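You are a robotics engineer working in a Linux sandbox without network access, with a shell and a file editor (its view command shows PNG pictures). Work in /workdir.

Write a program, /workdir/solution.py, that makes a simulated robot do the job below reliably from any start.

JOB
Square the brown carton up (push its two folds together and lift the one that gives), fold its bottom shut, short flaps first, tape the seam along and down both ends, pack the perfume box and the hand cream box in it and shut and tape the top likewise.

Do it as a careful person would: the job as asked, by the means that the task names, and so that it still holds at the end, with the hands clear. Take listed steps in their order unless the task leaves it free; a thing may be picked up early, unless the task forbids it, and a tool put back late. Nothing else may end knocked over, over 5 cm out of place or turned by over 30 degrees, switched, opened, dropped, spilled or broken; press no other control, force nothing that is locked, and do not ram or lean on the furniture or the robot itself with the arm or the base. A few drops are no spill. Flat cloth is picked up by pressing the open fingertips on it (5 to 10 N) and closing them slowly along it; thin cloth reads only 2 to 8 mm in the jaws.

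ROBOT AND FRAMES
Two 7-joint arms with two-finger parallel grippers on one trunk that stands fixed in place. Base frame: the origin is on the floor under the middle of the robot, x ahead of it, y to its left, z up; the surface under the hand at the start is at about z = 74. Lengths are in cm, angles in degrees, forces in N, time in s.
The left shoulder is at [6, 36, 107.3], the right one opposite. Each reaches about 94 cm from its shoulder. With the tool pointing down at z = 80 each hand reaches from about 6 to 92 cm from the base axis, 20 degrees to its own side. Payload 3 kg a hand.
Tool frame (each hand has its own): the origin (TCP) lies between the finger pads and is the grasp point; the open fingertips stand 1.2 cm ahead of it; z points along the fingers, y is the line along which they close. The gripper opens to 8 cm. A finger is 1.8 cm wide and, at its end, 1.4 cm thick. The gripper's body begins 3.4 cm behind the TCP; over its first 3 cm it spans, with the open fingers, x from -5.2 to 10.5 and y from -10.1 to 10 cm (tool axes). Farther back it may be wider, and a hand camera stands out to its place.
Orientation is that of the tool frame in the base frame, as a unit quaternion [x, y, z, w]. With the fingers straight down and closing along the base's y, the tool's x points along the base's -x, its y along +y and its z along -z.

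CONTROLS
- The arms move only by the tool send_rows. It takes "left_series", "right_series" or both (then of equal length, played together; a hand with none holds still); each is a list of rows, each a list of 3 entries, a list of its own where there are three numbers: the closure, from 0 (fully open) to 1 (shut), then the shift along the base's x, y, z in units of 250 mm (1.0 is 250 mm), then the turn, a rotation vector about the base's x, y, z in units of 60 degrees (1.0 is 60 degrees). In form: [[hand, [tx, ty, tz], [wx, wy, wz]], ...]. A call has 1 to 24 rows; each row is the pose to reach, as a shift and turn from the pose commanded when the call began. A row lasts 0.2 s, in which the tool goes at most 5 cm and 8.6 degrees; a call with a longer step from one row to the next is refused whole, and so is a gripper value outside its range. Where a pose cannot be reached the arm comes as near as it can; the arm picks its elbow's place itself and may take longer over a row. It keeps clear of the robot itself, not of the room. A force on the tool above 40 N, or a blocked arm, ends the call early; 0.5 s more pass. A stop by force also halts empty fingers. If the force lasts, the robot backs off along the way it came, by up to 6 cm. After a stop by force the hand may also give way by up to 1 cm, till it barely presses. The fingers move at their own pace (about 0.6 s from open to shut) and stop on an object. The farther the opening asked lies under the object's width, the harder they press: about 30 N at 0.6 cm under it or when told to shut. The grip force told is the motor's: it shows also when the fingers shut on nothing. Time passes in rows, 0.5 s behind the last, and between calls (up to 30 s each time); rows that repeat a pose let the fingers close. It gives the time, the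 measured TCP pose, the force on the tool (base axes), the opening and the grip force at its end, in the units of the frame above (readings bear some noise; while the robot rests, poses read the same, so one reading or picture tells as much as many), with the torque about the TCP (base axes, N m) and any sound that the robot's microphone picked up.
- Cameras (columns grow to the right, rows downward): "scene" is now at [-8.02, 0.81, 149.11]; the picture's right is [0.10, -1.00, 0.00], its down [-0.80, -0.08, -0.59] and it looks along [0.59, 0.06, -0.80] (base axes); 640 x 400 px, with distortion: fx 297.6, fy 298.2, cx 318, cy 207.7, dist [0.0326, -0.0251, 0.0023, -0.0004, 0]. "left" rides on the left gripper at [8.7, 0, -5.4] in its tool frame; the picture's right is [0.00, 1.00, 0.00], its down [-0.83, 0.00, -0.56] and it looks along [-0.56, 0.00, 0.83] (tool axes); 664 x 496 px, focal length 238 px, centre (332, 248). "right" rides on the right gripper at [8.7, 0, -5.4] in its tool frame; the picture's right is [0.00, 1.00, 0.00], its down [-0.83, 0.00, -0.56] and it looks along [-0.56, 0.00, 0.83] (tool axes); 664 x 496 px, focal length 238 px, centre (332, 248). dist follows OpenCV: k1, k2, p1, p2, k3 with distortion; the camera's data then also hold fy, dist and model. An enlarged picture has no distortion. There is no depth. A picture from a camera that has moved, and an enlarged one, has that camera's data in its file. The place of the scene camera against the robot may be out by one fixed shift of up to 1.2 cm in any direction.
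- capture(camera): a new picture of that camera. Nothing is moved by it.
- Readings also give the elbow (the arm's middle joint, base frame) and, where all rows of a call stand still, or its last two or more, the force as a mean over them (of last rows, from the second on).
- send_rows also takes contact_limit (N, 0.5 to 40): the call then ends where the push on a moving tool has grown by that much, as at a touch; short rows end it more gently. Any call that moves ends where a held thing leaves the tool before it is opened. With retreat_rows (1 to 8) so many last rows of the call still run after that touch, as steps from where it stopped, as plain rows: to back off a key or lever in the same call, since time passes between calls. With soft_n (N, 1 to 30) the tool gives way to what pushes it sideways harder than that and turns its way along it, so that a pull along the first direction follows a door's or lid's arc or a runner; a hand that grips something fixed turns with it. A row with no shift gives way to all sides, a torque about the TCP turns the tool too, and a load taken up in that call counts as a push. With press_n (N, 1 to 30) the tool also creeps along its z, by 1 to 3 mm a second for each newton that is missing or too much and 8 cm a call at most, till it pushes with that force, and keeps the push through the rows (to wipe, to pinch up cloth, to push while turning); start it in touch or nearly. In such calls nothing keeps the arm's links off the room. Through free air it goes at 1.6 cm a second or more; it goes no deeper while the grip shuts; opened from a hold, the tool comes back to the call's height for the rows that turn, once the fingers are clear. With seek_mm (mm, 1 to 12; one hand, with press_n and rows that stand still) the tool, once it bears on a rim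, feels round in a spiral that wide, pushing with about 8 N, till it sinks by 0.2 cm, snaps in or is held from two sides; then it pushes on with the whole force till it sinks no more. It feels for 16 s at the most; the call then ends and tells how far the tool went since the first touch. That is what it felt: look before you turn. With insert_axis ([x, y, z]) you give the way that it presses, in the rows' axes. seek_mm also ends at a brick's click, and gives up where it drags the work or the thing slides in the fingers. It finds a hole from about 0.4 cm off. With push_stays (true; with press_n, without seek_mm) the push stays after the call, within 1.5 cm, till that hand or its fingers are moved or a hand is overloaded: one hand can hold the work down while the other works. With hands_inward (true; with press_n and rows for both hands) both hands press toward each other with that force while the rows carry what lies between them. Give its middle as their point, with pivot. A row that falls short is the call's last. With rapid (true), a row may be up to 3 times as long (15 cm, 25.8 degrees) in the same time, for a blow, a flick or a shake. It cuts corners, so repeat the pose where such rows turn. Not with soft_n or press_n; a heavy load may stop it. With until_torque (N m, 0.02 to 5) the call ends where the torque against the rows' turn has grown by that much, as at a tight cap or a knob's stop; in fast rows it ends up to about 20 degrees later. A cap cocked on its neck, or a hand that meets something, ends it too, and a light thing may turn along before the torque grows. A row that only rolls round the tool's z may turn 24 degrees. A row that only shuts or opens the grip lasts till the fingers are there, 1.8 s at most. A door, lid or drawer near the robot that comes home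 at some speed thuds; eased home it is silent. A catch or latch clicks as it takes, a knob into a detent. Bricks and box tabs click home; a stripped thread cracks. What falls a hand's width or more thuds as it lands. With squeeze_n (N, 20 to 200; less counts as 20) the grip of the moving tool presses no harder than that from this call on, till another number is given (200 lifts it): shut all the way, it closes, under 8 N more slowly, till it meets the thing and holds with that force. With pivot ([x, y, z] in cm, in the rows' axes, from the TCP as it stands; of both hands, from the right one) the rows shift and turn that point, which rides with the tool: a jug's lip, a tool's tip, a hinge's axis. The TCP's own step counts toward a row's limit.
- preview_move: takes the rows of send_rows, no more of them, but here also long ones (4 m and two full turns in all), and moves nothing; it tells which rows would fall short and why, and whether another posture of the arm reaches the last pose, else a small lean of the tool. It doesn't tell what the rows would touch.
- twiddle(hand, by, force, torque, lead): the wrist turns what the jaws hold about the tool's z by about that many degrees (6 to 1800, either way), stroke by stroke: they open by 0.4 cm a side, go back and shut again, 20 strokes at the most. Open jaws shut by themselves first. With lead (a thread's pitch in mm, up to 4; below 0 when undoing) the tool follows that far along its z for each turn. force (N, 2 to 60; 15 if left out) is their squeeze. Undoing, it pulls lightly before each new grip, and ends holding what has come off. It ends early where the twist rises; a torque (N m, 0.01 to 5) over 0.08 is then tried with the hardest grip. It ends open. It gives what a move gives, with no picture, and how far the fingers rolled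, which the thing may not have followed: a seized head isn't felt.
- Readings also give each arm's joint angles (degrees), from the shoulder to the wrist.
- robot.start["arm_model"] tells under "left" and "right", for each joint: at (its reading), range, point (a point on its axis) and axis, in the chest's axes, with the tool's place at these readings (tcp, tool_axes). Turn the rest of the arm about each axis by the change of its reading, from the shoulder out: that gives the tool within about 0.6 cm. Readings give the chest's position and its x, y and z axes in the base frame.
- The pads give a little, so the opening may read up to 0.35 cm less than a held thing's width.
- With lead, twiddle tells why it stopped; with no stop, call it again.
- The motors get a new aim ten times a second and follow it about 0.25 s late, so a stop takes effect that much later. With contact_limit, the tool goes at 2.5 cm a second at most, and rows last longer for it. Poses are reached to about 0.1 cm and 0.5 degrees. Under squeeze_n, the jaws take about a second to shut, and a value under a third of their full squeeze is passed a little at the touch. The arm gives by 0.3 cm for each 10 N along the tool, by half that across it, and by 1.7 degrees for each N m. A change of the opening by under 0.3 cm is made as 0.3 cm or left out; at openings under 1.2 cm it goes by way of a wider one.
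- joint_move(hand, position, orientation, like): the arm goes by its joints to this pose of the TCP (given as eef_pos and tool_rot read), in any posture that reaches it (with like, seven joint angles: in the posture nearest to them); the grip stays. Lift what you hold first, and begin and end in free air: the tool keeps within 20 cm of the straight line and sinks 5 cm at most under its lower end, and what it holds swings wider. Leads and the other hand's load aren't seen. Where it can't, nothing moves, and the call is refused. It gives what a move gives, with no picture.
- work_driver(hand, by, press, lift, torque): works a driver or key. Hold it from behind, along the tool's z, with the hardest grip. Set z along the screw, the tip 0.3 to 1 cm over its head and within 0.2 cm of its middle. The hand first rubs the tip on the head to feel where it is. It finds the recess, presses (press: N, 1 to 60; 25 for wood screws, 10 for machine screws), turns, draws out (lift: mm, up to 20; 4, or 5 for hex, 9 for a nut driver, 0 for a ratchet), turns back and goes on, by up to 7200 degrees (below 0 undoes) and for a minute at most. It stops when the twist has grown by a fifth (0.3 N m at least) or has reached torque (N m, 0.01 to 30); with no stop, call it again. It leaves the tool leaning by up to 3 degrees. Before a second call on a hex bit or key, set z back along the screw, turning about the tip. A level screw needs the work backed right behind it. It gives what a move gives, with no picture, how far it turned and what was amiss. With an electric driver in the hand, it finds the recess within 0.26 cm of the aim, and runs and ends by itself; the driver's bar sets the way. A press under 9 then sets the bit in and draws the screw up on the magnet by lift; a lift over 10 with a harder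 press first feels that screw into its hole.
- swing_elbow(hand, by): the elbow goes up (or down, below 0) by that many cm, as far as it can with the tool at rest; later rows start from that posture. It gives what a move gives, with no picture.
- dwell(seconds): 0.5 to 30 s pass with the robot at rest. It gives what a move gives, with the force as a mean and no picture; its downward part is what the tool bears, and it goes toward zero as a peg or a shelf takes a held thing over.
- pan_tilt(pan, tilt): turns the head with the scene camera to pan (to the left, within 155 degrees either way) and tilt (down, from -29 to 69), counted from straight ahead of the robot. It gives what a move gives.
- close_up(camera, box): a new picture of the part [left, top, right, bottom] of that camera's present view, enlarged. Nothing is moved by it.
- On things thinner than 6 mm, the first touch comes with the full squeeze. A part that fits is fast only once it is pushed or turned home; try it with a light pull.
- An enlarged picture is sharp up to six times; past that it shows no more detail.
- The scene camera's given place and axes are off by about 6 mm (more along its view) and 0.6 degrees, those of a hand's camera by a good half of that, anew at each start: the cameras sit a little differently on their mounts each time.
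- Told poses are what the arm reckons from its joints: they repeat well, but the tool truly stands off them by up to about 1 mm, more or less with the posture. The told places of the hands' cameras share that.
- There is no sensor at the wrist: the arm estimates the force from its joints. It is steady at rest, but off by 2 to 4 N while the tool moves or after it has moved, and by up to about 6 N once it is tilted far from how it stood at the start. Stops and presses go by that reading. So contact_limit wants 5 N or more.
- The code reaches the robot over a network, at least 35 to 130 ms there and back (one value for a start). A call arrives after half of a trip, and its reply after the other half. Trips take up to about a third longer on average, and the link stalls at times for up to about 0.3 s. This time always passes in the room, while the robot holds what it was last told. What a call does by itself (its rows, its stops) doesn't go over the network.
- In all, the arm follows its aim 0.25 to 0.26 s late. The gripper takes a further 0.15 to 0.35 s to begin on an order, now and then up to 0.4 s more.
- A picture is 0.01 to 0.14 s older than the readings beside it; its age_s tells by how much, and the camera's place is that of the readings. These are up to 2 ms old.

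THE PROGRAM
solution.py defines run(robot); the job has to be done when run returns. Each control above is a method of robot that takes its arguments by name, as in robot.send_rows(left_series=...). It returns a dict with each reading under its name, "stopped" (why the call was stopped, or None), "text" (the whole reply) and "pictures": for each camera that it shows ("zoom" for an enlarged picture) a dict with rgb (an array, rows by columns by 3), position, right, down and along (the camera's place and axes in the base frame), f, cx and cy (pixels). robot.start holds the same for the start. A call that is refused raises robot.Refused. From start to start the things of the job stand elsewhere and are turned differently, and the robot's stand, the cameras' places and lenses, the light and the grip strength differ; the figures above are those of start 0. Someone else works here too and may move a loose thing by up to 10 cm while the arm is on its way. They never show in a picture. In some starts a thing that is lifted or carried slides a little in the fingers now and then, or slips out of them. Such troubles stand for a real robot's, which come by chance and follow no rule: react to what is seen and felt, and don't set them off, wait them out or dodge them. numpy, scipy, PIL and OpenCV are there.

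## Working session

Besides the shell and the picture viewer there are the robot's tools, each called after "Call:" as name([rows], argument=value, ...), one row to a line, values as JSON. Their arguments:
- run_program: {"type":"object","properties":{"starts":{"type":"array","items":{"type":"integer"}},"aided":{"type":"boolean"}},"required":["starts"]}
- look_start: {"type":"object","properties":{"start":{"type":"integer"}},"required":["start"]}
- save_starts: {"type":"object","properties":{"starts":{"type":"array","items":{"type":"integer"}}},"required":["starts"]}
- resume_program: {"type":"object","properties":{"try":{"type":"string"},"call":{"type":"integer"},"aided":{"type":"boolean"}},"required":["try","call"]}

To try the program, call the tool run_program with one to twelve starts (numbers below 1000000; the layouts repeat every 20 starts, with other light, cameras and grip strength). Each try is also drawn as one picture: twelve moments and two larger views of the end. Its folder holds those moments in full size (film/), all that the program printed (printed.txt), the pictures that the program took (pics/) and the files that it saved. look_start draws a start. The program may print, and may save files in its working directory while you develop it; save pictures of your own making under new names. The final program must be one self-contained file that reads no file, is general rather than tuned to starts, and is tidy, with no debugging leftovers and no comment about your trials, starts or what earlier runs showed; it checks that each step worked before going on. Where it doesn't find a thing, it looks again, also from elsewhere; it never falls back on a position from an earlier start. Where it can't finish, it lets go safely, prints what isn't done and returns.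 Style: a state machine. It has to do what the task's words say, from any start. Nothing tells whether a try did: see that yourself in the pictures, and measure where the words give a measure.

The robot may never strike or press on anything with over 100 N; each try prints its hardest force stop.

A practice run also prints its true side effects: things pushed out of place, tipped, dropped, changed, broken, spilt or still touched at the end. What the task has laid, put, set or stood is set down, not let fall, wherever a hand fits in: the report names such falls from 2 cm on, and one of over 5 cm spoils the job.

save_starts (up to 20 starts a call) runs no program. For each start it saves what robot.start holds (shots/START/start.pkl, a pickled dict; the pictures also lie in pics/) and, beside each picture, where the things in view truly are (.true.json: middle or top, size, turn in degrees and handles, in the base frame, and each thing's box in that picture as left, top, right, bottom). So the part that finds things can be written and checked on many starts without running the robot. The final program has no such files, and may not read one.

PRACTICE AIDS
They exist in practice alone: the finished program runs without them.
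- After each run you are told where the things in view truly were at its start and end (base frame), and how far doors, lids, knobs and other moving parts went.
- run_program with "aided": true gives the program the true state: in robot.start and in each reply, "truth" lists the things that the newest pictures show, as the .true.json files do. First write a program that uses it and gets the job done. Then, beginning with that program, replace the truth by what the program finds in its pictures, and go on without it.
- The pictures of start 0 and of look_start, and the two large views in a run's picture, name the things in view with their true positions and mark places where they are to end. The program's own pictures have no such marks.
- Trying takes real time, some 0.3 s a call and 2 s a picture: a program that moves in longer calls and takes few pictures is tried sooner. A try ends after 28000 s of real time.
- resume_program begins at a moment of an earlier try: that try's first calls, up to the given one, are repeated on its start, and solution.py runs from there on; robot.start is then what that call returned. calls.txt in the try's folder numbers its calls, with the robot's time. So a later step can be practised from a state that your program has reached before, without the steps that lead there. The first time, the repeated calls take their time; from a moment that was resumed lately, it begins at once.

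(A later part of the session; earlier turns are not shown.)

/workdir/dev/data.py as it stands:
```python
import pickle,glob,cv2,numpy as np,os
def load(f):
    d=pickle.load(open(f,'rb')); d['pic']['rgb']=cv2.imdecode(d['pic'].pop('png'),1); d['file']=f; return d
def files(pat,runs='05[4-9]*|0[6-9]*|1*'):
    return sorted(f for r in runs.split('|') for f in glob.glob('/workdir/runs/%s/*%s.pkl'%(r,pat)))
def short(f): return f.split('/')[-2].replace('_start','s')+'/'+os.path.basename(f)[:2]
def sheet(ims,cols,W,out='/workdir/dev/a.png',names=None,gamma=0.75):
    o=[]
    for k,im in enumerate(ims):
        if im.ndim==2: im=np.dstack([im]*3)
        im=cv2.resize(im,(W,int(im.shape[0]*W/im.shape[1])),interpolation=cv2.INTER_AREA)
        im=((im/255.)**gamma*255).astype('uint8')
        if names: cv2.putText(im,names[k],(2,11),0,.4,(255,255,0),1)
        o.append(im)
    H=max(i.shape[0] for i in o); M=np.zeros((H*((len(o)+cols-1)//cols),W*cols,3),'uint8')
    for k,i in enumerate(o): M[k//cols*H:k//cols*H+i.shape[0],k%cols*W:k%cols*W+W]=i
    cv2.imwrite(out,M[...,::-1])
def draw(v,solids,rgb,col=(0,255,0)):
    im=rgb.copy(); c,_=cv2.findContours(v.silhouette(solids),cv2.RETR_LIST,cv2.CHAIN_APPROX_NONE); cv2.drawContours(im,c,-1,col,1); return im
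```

View /workdir/dev/a.png

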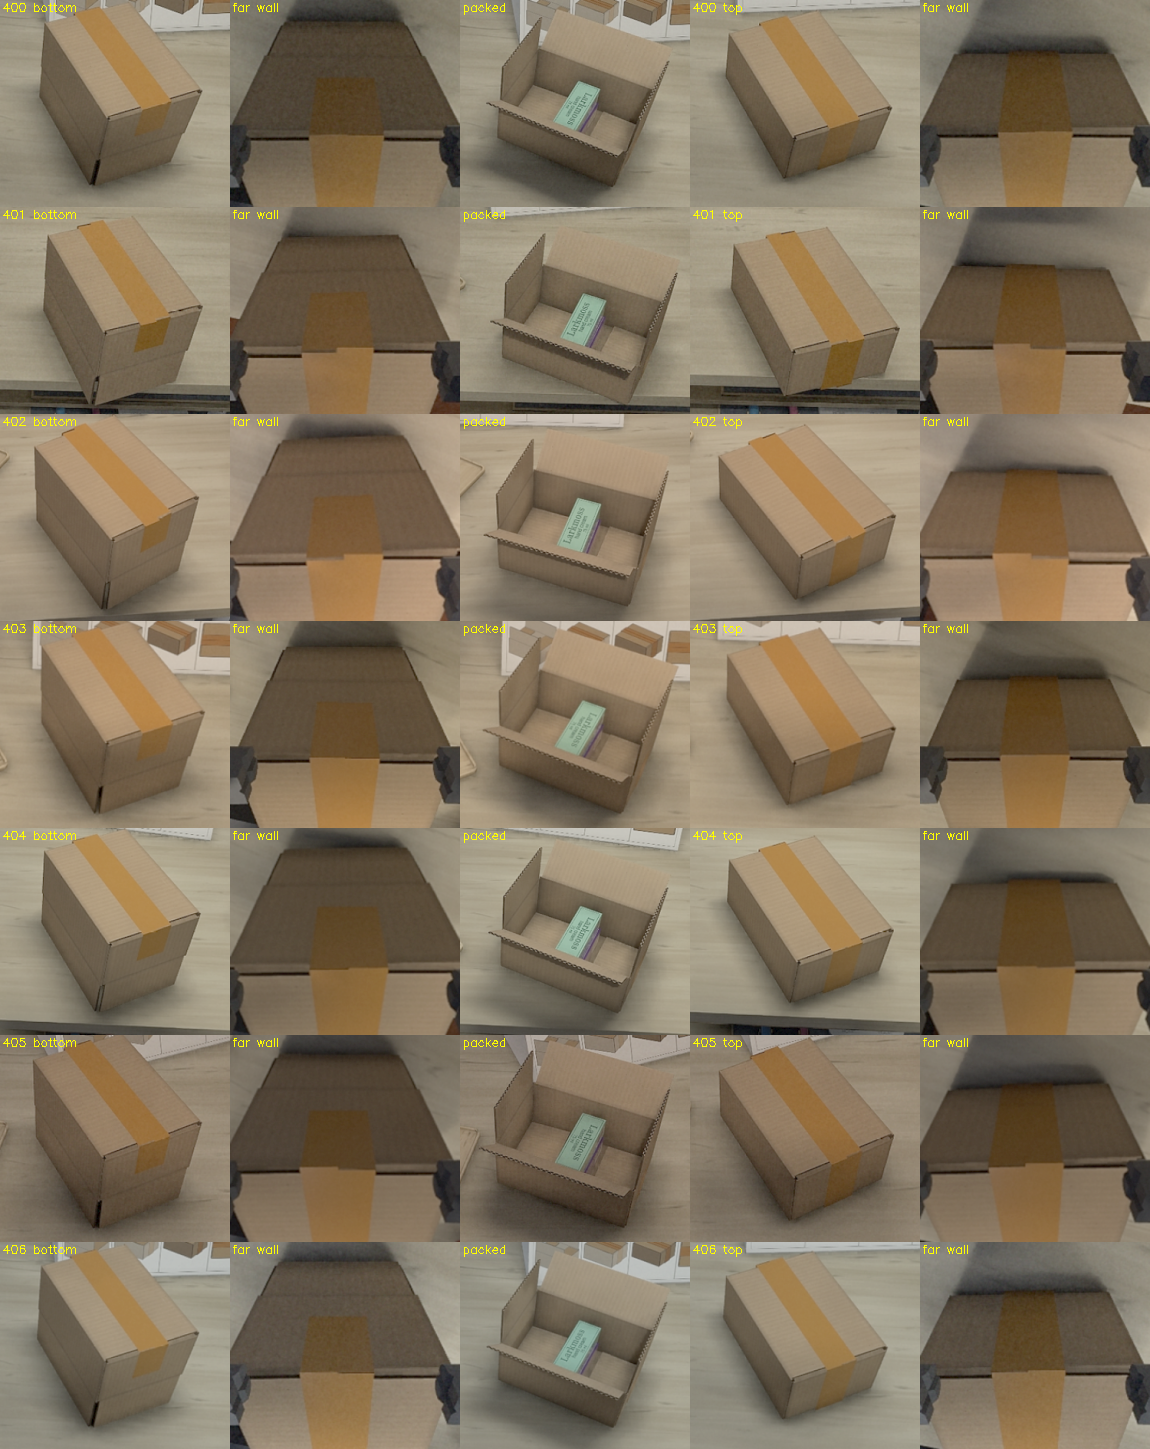

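Call:
run_program(starts=[407,408,409,410,411,412,413], aided=false)

```text
start 407: the program ran to its end; ended at 721 s after 330 calls; force stops 0; side effects: none; picture: runs/128_start407/film.png
truly, at the start (base frame, cm): brown carton middle [63.8, 1.6, 74.2], turned -88.0 degrees; perfume box middle [56.4, 26.3, 76.4], turned -55.0 degrees; brown carton inside top [59.6, 1.4, 81.8], turned -88.0 degrees; hand cream box middle [66.0, 33.7, 76.2], turned -50.0 degrees; wooden tray middle [61.2, 30.0, 74.6], turned 38.0 degrees; brown carton back bottom flap middle [55.8, -13.8, 75.1], turned to 0.0 degrees (shut 90.0, open 0.0); brown carton back wall middle [64.4, -13.4, 75.1], turned to 178.0 degrees (shut 90.0, open 0.0); brown carton front bottom flap middle [55.2, 1.2, 74.2], turned to 0.0 degrees (shut 90.0, open 0.0); brown carton back top flap middle [73.1, -13.0, 75.1], turned to 0.0 degrees (shut 90.0, open 0.0); brown carton left bottom flap middle [55.4, 4.8, 74.8], turned to 0.0 degrees (shut 90.0, open 0.0); brown carton left wall middle [63.7, 5.1, 74.8], turned to 2.0 degrees (shut 90.0, open 0.0); brown carton front top flap middle [72.4, 1.9, 74.2], turned to 0.0 degrees (shut 90.0, open 0.0); brown carton left top flap middle [71.9, 5.4, 74.8], turned to 0.0 degrees (shut 90.0, open 0.0); red tape gun middle [62.6, -42.0, 76.9], turned 0.0 degrees
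truly, at the end (base frame, cm): brown carton middle [52.5, -5.2, 79.0], turned 26.0 degrees; red tape gun middle [63.4, -42.1, 76.9], turned 1.0 degrees; wooden tray middle [61.2, 30.0, 74.6], turned 38.0 degrees; brown carton left top flap middle [48.9, -15.5, 83.1], turned to 94.4 degrees (shut 90.0, open 0.0); brown carton back top flap middle [56.9, -15.8, 83.8], turned to 90.4 degrees (shut 90.0, open 0.0); brown carton left wall middle [45.4, -17.1, 79.0], turned to 92.3 degrees (shut 90.0, open 0.0); brown carton back wall middle [58.6, -19.3, 79.0], turned to 87.7 degrees (shut 90.0, open 0.0); brown carton front top flap middle [54.1, -8.6, 83.8], turned to 90.4 degrees (shut 90.0, open 0.0)
truly, parts that move: brown carton back bottom flap turns from 90 (shut) to 0 (open) degrees: 0 at the start, 0 to 90.4 on the way, 90 at the end; brown carton back wall turns from 90 (shut) to 0 (open) degrees: 178 at the start, 45.7 to 178 on the way, 87.7 at the end; brown carton front bottom flap turns from 90 (shut) to 0 (open) degrees: 0 at the start, 0 to 90.4 on the way, 90 at the end; brown carton back top flap turns from 90 (shut) to 0 (open) degrees: 0 at the start, -95 to 90.4 on the way, 90.4 at the end; brown carton left bottom flap turns from 90 (shut) to 0 (open) degrees: 0 at the start, 0 to 155.9 on the way, 90.4 at the end; brown carton left wall turns from 90 (shut) to 0 (open) degrees: 2 at the start, 2 to 134.3 on the way, 92.3 at the end; brown carton front top flap turns from 90 (shut) to 0 (open) degrees: 0 at the start, -94.6 to 90.4 on the way, 90.4 at the end; brown carton left top flap turns from 90 (shut) to 0 (open) degrees: 0 at the start, 0 to 157.4 on the way, 94.4 at the end
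The carton is packed and taped.

start 408: the program ran to its end; ended at 710 s after 318 calls; force stops 0; side effects: none; picture: runs/128_start408/film.png
truly, at the start (base frame, cm): brown carton middle [52.7, -3.2, 74.2], turned -118.0 degrees; perfume box middle [60.3, 23.0, 76.4], turned 21.0 degrees; brown carton inside top [49.0, -1.2, 81.8], turned -118.0 degrees; hand cream box middle [55.5, 34.0, 76.2], turned 26.0 degrees; wooden tray middle [57.9, 28.5, 74.6], turned 113.0 degrees; brown carton back top flap middle [53.4, -20.5, 75.1], turned to 0.0 degrees (shut 90.0, open 0.0); brown carton front top flap middle [60.3, -7.2, 74.2], turned to 0.0 degrees (shut 90.0, open 0.0); brown carton back wall middle [45.8, -16.5, 75.1], turned to 178.0 degrees (shut 90.0, open 0.0); brown carton left top flap middle [61.6, -3.9, 74.8], turned to 0.0 degrees (shut 90.0, open 0.0); brown carton left wall middle [54.3, -0.1, 74.8], turned to 2.0 degrees (shut 90.0, open 0.0); brown carton back bottom flap middle [38.1, -12.5, 75.1], turned to 0.0 degrees (shut 90.0, open 0.0); brown carton front bottom flap middle [45.0, 0.8, 74.2], turned to 0.0 degrees (shut 90.0, open 0.0); carton leaflet middle [91.6, -15.6, 87.3], turned -90.0 degrees; brown carton left bottom flap middle [47.0, 3.7, 74.8], turned to 0.0 degrees (shut 90.0, open 0.0); red tape gun middle [49.9, -47.3, 76.9], turned 0.0 degrees
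truly, at the end (base frame, cm): brown carton middle [53.0, -2.7, 79.0], turned 25.0 degrees; red tape gun middle [50.1, -47.2, 76.9], turned 0.0 degrees; wooden tray middle [57.9, 28.5, 74.6], turned 113.0 degrees; brown carton left top flap middle [49.4, -13.0, 83.2], turned to 92.6 degrees (shut 90.0, open 0.0); brown carton back top flap middle [57.5, -13.4, 83.8], turned to 90.4 degrees (shut 90.0, open 0.0); brown carton front top flap middle [54.6, -6.2, 83.8], turned to 90.4 degrees (shut 90.0, open 0.0); brown carton left wall middle [45.9, -14.6, 79.0], turned to 91.6 degrees (shut 90.0, open 0.0); brown carton back wall middle [59.1, -16.8, 79.0], turned to 88.4 degrees (shut 90.0, open 0.0)
truly, parts that move: brown carton back top flap turns from 90 (shut) to 0 (open) degrees: 0 at the start, -93.6 to 90.4 on the way, 90.4 at the end; brown carton front top flap turns from 90 (shut) to 0 (open) degrees: 0 at the start, -94.8 to 90.4 on the way, 90.4 at the end; brown carton back wall turns from 90 (shut) to 0 (open) degrees: 178 at the start, 45 to 178 on the way, 88.4 at the end; brown carton left top flap turns from 90 (shut) to 0 (open) degrees: 0 at the start, 0 to 154.5 on the way, 92.6 at the end; brown carton left wall turns from 90 (shut) to 0 (open) degrees: 2 at the start, 2 to 135 on the way, 91.6 at the end; brown carton back bottom flap turns from 90 (shut) to 0 (open) degrees: 0 at the start, 0 to 90.5 on the way, 90 at the end; brown carton front bottom flap turns from 90 (shut) to 0 (open) degrees: 0 at the start, 0 to 90.4 on the way, 90 at the end; brown carton left bottom flap turns from 90 (shut) to 0 (open) degrees: 0 at the start, 0 to 155.7 on the way, 90.4 at the end
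The carton is packed and taped.

start 409: the program ran to its end; ended at 690 s after 330 calls; force stops 0; side effects: none; picture: runs/128_start409/film.png
truly, at the start (base frame, cm): brown carton middle [50.8, -7.4, 74.2], turned -25.0 degrees; perfume box middle [58.0, 21.4, 76.4], turned 85.0 degrees; brown carton inside top [49.0, -11.3, 81.8], turned -25.0 degrees; hand cream box middle [46.0, 22.0, 76.2], turned 90.0 degrees; wooden tray middle [52.0, 21.7, 74.6], turned 177.0 degrees; brown carton back bottom flap middle [60.8, -21.6, 75.1], turned to 0.0 degrees (shut 90.0, open 0.0); brown carton back wall middle [64.4, -13.7, 75.1], turned to 178.0 degrees (shut 90.0, open 0.0); brown carton front bottom flap middle [47.1, -15.3, 74.2], turned to 0.0 degrees (shut 90.0, open 0.0); brown carton left bottom flap middle [44.1, -13.5, 74.8], turned to 0.0 degrees (shut 90.0, open 0.0); brown carton left wall middle [47.6, -6.0, 74.8], turned to 2.0 degrees (shut 90.0, open 0.0); brown carton back top flap middle [68.0, -5.9, 75.1], turned to 0.0 degrees (shut 90.0, open 0.0); brown carton front top flap middle [54.4, 0.4, 74.2], turned to 0.0 degrees (shut 90.0, open 0.0); brown carton left top flap middle [51.0, 1.5, 74.8], turned to 0.0 degrees (shut 90.0, open 0.0); red tape gun middle [54.2, -50.5, 76.9], turned -11.0 degrees
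truly, at the end (base frame, cm): brown carton middle [52.3, -6.2, 79.0], turned 26.0 degrees; red tape gun middle [54.4, -50.6, 76.9], turned -11.0 degrees; wooden tray middle [52.0, 21.7, 74.6], turned 177.0 degrees; brown carton left top flap middle [49.0, -16.3, 83.2], turned to 93.4 degrees (shut 90.0, open 0.0); brown carton back top flap middle [57.3, -16.6, 83.8], turned to 90.5 degrees (shut 90.0, open 0.0); brown carton left wall middle [45.5, -18.0, 79.0], turned to 90.0 degrees (shut 90.0, open 0.0); brown carton back wall middle [58.9, -20.0, 79.0], turned to 90.0 degrees (shut 90.0, open 0.0); brown carton front top flap middle [53.9, -9.6, 83.8], turned to 90.5 degrees (shut 90.0, open 0.0)
truly, parts that move: brown carton back bottom flap turns from 90 (shut) to 0 (open) degrees: 0 at the start, 0 to 90.6 on the way, 90.1 at the end; brown carton back wall turns from 90 (shut) to 0 (open) degrees: 178 at the start, 46.9 to 178 on the way, 90 at the end; brown carton front bottom flap turns from 90 (shut) to 0 (open) degrees: 0 at the start, 0 to 90.6 on the way, 90.1 at the end; brown carton left bottom flap turns from 90 (shut) to 0 (open) degrees: 0 at the start, 0 to 155.7 on the way, 90.3 at the end; brown carton left wall turns from 90 (shut) to 0 (open) degrees: 2 at the start, 2 to 133.1 on the way, 90 at the end; brown carton back top flap turns from 90 (shut) to 0 (open) degrees: 0 at the start, -94.6 to 90.6 on the way, 90.5 at the end; brown carton front top flap turns from 90 (shut) to 0 (open) degrees: 0 at the start, -94 to 90.5 on the way, 90.5 at the end; brown carton left top flap turns from 90 (shut) to 0 (open) degrees: 0 at the start, 0 to 155.9 on the way, 93.4 at the end
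The carton is packed and taped.

start 410: the program ran to its end; ended at 689 s after 323 calls; force stops 0; side effects: none; picture: runs/128_start410/film.png
truly, at the start (base frame, cm): brown carton middle [57.4, -11.1, 74.2], turned -77.0 degrees; perfume box middle [54.9, 22.0, 76.4], turned -129.0 degrees; brown carton inside top [53.3, -12.1, 81.8], turned -77.0 degrees; hand cream box middle [64.5, 14.9, 76.2], turned -124.0 degrees; brown carton back bottom flap middle [52.5, -27.7, 75.1], turned to 0.0 degrees (shut 90.0, open 0.0); brown carton back wall middle [60.9, -25.7, 75.1], turned to 178.0 degrees (shut 90.0, open 0.0); brown carton front bottom flap middle [49.0, -13.1, 74.2], turned to 0.0 degrees (shut 90.0, open 0.0); brown carton left bottom flap middle [48.6, -9.6, 74.8], turned to 0.0 degrees (shut 90.0, open 0.0); brown carton back top flap middle [69.3, -23.7, 75.1], turned to 0.0 degrees (shut 90.0, open 0.0); wooden tray middle [59.7, 18.4, 74.6], turned -37.0 degrees; brown carton left wall middle [56.6, -7.7, 74.8], turned to 2.0 degrees (shut 90.0, open 0.0); brown carton front top flap middle [65.8, -9.2, 74.2], turned to 0.0 degrees (shut 90.0, open 0.0); brown carton left top flap middle [64.6, -5.8, 74.8], turned to 0.0 degrees (shut 90.0, open 0.0); red tape gun middle [59.5, -46.2, 76.9], turned -12.0 degrees
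truly, at the end (base frame, cm): brown carton middle [52.5, -6.2, 79.0], turned 28.0 degrees; red tape gun middle [59.8, -46.6, 76.9], turned -13.0 degrees; brown carton left top flap middle [49.3, -16.7, 83.1], turned to 94.6 degrees (shut 90.0, open 0.0); wooden tray middle [59.7, 18.4, 74.6], turned -37.0 degrees; brown carton back top flap middle [57.3, -16.7, 83.8], turned to 90.4 degrees (shut 90.0, open 0.0); brown carton left wall middle [45.8, -18.3, 79.0], turned to 92.2 degrees (shut 90.0, open 0.0); brown carton back wall middle [59.0, -20.1, 79.0], turned to 87.8 degrees (shut 90.0, open 0.0); brown carton front top flap middle [54.2, -9.6, 83.8], turned to 90.4 degrees (shut 90.0, open 0.0)
truly, parts that move: brown carton back bottom flap turns from 90 (shut) to 0 (open) degrees: 0 at the start, 0 to 90.4 on the way, 90 at the end; brown carton back wall turns from 90 (shut) to 0 (open) degrees: 178 at the start, 45 to 178 on the way, 87.8 at the end; brown carton front bottom flap turns from 90 (shut) to 0 (open) degrees: 0 at the start, 0 to 90.4 on the way, 90 at the end; brown carton left bottom flap turns from 90 (shut) to 0 (open) degrees: 0 at the start, 0 to 155.1 on the way, 89.9 at the end; brown carton back top flap turns from 90 (shut) to 0 (open) degrees: 0 at the start, -94.7 to 90.5 on the way, 90.4 at the end; brown carton left wall turns from 90 (shut) to 0 (open) degrees: 2 at the start, 2 to 135 on the way, 92.2 at the end; brown carton front top flap turns from 90 (shut) to 0 (open) degrees: 0 at the start, -94.2 to 90.4 on the way, 90.4 at the end; brown carton left top flap turns from 90 (shut) to 0 (open) degrees: 0 at the start, 0 to 158 on the way, 94.6 at the end
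The carton is packed and taped.

start 411: the program ran to its end; ended at 781 s after 360 calls; force stops 0; side effects: none; picture: runs/128_start411/film.png
truly, at the start (base frame, cm): brown carton middle [64.0, -9.4, 74.2], turned -70.0 degrees; perfume box middle [64.1, 25.5, 76.4], turned 136.0 degrees; brown carton inside top [60.1, -10.9, 81.8], turned -70.0 degrees; hand cream box middle [56.2, 16.5, 76.2], turned 141.0 degrees; brown carton back bottom flap middle [61.2, -26.4, 75.1], turned to 0.0 degrees (shut 90.0, open 0.0); brown carton back wall middle [69.3, -23.4, 75.1], turned to 178.0 degrees (shut 90.0, open 0.0); brown carton front bottom flap middle [55.9, -12.4, 74.2], turned to 0.0 degrees (shut 90.0, open 0.0); wooden tray middle [60.2, 21.0, 74.6], turned -131.0 degrees; brown carton left bottom flap middle [55.1, -9.0, 74.8], turned to 0.0 degrees (shut 90.0, open 0.0); brown carton left wall middle [62.8, -6.1, 74.8], turned to 2.0 degrees (shut 90.0, open 0.0); red tape gun middle [60.3, -48.2, 76.9], turned -23.0 degrees; brown carton back top flap middle [77.4, -20.4, 75.1], turned to 0.0 degrees (shut 90.0, open 0.0); brown carton front top flap middle [72.1, -6.4, 74.2], turned to 0.0 degrees (shut 90.0, open 0.0); brown carton left top flap middle [70.5, -3.2, 74.8], turned to 0.0 degrees (shut 90.0, open 0.0)
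truly, at the end (base frame, cm): brown carton middle [52.3, -7.1, 79.0], turned 22.0 degrees; red tape gun middle [60.7, -48.7, 76.9], turned -22.0 degrees; brown carton left top flap middle [48.4, -16.9, 83.2], turned to 92.7 degrees (shut 90.0, open 0.0); brown carton back top flap middle [56.7, -17.8, 83.8], turned to 90.5 degrees (shut 90.0, open 0.0); wooden tray middle [60.2, 21.0, 74.6], turned -131.0 degrees; brown carton left wall middle [44.8, -18.4, 79.0], turned to 89.6 degrees (shut 90.0, open 0.0); brown carton back wall middle [58.1, -21.3, 79.0], turned to 90.4 degrees (shut 90.0, open 0.0); brown carton front top flap middle [53.7, -10.6, 83.8], turned to 90.5 degrees (shut 90.0, open 0.0)
truly, parts that move: brown carton back bottom flap turns from 90 (shut) to 0 (open) degrees: 0 at the start, 0 to 90.6 on the way, 90 at the end; brown carton back wall turns from 90 (shut) to 0 (open) degrees: 178 at the start, 45 to 178 on the way, 90.4 at the end; brown carton front bottom flap turns from 90 (shut) to 0 (open) degrees: 0 at the start, 0 to 90.6 on the way, 90 at the end; brown carton left bottom flap turns from 90 (shut) to 0 (open) degrees: 0 at the start, 0 to 154.3 on the way, 89.7 at the end; brown carton left wall turns from 90 (shut) to 0 (open) degrees: 2 at the start, 2 to 135 on the way, 89.6 at the end; brown carton back top flap turns from 90 (shut) to 0 (open) degrees: 0 at the start, -93.4 to 90.5 on the way, 90.5 at the end; brown carton front top flap turns from 90 (shut) to 0 (open) degrees: 0 at the start, -94.3 to 90.5 on the way, 90.5 at the end; brown carton left top flap turns from 90 (shut) to 0 (open) degrees: 0 at the start, 0 to 154.9 on the way, 92.7 at the end
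take_gun: stopped in row 18 (right hand): the held thing left the tool; the commanded pose is now the measured one
The carton is packed and taped.

start 412: the program ran to its end; ended at 739 s after 355 calls; force stops 0; side effects: none; picture: runs/128_start412/film.png
truly, at the start (base frame, cm): brown carton middle [63.9, -15.5, 74.2], turned -69.0 degrees; perfume box middle [58.6, 21.3, 76.4], turned 164.0 degrees; brown carton inside top [59.9, -17.0, 81.8], turned -69.0 degrees; hand cream box middle [55.8, 9.6, 76.2], turned 169.0 degrees; brown carton back bottom flap middle [61.1, -32.6, 75.1], turned to 0.0 degrees (shut 90.0, open 0.0); brown carton back wall middle [69.2, -29.5, 75.1], turned to 178.0 degrees (shut 90.0, open 0.0); red tape gun middle [58.6, -55.5, 76.9], turned 8.0 degrees; brown carton front bottom flap middle [55.8, -18.5, 74.2], turned to 0.0 degrees (shut 90.0, open 0.0); brown carton left bottom flap middle [54.9, -15.1, 74.8], turned to 0.0 degrees (shut 90.0, open 0.0); wooden tray middle [57.2, 15.5, 74.6], turned -103.0 degrees; brown carton back top flap middle [77.2, -26.5, 75.1], turned to 0.0 degrees (shut 90.0, open 0.0); brown carton left wall middle [62.6, -12.2, 74.8], turned to 2.0 degrees (shut 90.0, open 0.0); brown carton front top flap middle [72.0, -12.5, 74.2], turned to 0.0 degrees (shut 90.0, open 0.0); brown carton left top flap middle [70.4, -9.3, 74.8], turned to 0.0 degrees (shut 90.0, open 0.0)
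truly, at the end (base frame, cm): brown carton middle [52.9, -7.9, 79.0], turned 26.0 degrees; brown carton left top flap middle [49.5, -18.2, 83.2], turned to 93.9 degrees (shut 90.0, open 0.0); red tape gun middle [59.1, -55.4, 76.9], turned 7.0 degrees; brown carton back top flap middle [57.7, -18.4, 83.8], turned to 90.5 degrees (shut 90.0, open 0.0); wooden tray middle [57.2, 15.5, 74.6], turned -103.0 degrees; brown carton left wall middle [46.1, -19.8, 79.0], turned to 90.7 degrees (shut 90.0, open 0.0); brown carton back wall middle [59.4, -21.9, 79.0], turned to 89.3 degrees (shut 90.0, open 0.0); brown carton front top flap middle [54.5, -11.4, 83.8], turned to 90.4 degrees (shut 90.0, open 0.0)
truly, parts that move: brown carton back bottom flap turns from 90 (shut) to 0 (open) degrees: 0 at the start, 0 to 90.5 on the way, 90 at the end; brown carton back wall turns from 90 (shut) to 0 (open) degrees: 178 at the start, 45 to 178 on the way, 89.3 at the end; brown carton front bottom flap turns from 90 (shut) to 0 (open) degrees: 0 at the start, 0 to 90.5 on the way, 90 at the end; brown carton left bottom flap turns from 90 (shut) to 0 (open) degrees: 0 at the start, 0 to 156.6 on the way, 90.7 at the end; brown carton back top flap turns from 90 (shut) to 0 (open) degrees: 0 at the start, -93.1 to 90.5 on the way, 90.5 at the end; brown carton left wall turns from 90 (shut) to 0 (open) degrees: 2 at the start, 2 to 135 on the way, 90.7 at the end; brown carton front top flap turns from 90 (shut) to 0 (open) degrees: 0 at the start, -94.3 to 90.5 on the way, 90.4 at the end; brown carton left top flap turns from 90 (shut) to 0 (open) degrees: 0 at the start, 0 to 156.9 on the way, 93.9 at the end
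pack: stopped in row 3 (left hand): the held thing left the tool; the commanded pose is now the measured one
The carton is packed and taped.

start 413: the program ran to its end; ended at 702 s after 319 calls; force stops 0; side effects: none; picture: runs/128_start413/film.png
truly, at the start (base frame, cm): brown carton middle [50.5, -13.5, 74.2], turned -90.0 degrees; perfume box middle [50.2, 12.7, 76.4], turned -65.0 degrees; brown carton inside top [46.2, -13.5, 81.8], turned -90.0 degrees; hand cream box middle [60.9, 18.1, 76.2], turned -61.0 degrees; wooden tray middle [55.6, 15.4, 74.6], turned 27.0 degrees; brown carton back top flap middle [59.1, -28.5, 75.1], turned to 0.0 degrees (shut 90.0, open 0.0); brown carton back wall middle [50.5, -28.5, 75.1], turned to 178.0 degrees (shut 90.0, open 0.0); brown carton front top flap middle [59.1, -13.5, 74.2], turned to 0.0 degrees (shut 90.0, open 0.0); brown carton left top flap middle [58.7, -10.0, 74.8], turned to 0.0 degrees (shut 90.0, open 0.0); brown carton left wall middle [50.5, -10.0, 74.8], turned to 2.0 degrees (shut 90.0, open 0.0); carton leaflet middle [90.5, -21.0, 87.3], turned -90.0 degrees; brown carton left bottom flap middle [42.2, -10.0, 74.8], turned to 0.0 degrees (shut 90.0, open 0.0); brown carton back bottom flap middle [41.8, -28.5, 75.1], turned to 0.0 degrees (shut 90.0, open 0.0); brown carton front bottom flap middle [41.8, -13.5, 74.2], turned to 0.0 degrees (shut 90.0, open 0.0); red tape gun middle [52.6, -51.9, 76.9], turned 0.0 degrees
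truly, at the end (base frame, cm): brown carton middle [53.0, -7.9, 79.0], turned 26.0 degrees; red tape gun middle [53.3, -51.9, 76.9], turned 0.0 degrees; brown carton left top flap middle [49.4, -18.3, 83.2], turned to 93.4 degrees (shut 90.0, open 0.0); brown carton back top flap middle [57.4, -18.6, 83.8], turned to 90.4 degrees (shut 90.0, open 0.0); wooden tray middle [55.6, 15.4, 74.6], turned 27.0 degrees; brown carton left wall middle [45.9, -19.8, 79.0], turned to 92.2 degrees (shut 90.0, open 0.0); brown carton back wall middle [59.1, -22.0, 79.0], turned to 87.8 degrees (shut 90.0, open 0.0); brown carton front top flap middle [54.6, -11.4, 83.8], turned to 90.4 degrees (shut 90.0, open 0.0)
truly, parts that move: brown carton back top flap turns from 90 (shut) to 0 (open) degrees: 0 at the start, -94.1 to 90.4 on the way, 90.4 at the end; brown carton back wall turns from 90 (shut) to 0 (open) degrees: 178 at the start, 45 to 178 on the way, 87.8 at the end; brown carton front top flap turns from 90 (shut) to 0 (open) degrees: 0 at the start, -94.6 to 90.4 on the way, 90.4 at the end; brown carton left top flap turns from 90 (shut) to 0 (open) degrees: 0 at the start, 0 to 156 on the way, 93.4 at the end; brown carton left wall turns from 90 (shut) to 0 (open) degrees: 2 at the start, 2 to 135 on the way, 92.2 at the end; brown carton left bottom flap turns from 90 (shut) to 0 (open) degrees: 0 at the start, 0 to 155.4 on the way, 90.1 at the end; brown carton back bottom flap turns from 90 (shut) to 0 (open) degrees: 0 at the start, 0 to 90.4 on the way, 90 at the end; brown carton front bottom flap turns from 90 (shut) to 0 (open) degrees: 0 at the start, 0 to 90.4 on the way, 90 at the end
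The carton is packed and taped.
```

```bash
cd /workdir && python3 dev/proof.py '128_*'
```

```text
407 ['185_right.png', '374_right.png'] 280_zoom.png
408 ['177_right.png', '362_right.png'] 271_zoom.png
409 ['188_right.png', '373_right.png'] 281_zoom.png
410 ['179_right.png', '366_right.png'] 273_zoom.png
411 ['183_right.png', '406_right.png'] 278_zoom.png
412 ['181_right.png', '399_right.png'] 306_zoom.png
413 ['179_right.png', '363_right.png'] 272_zoom.png
```

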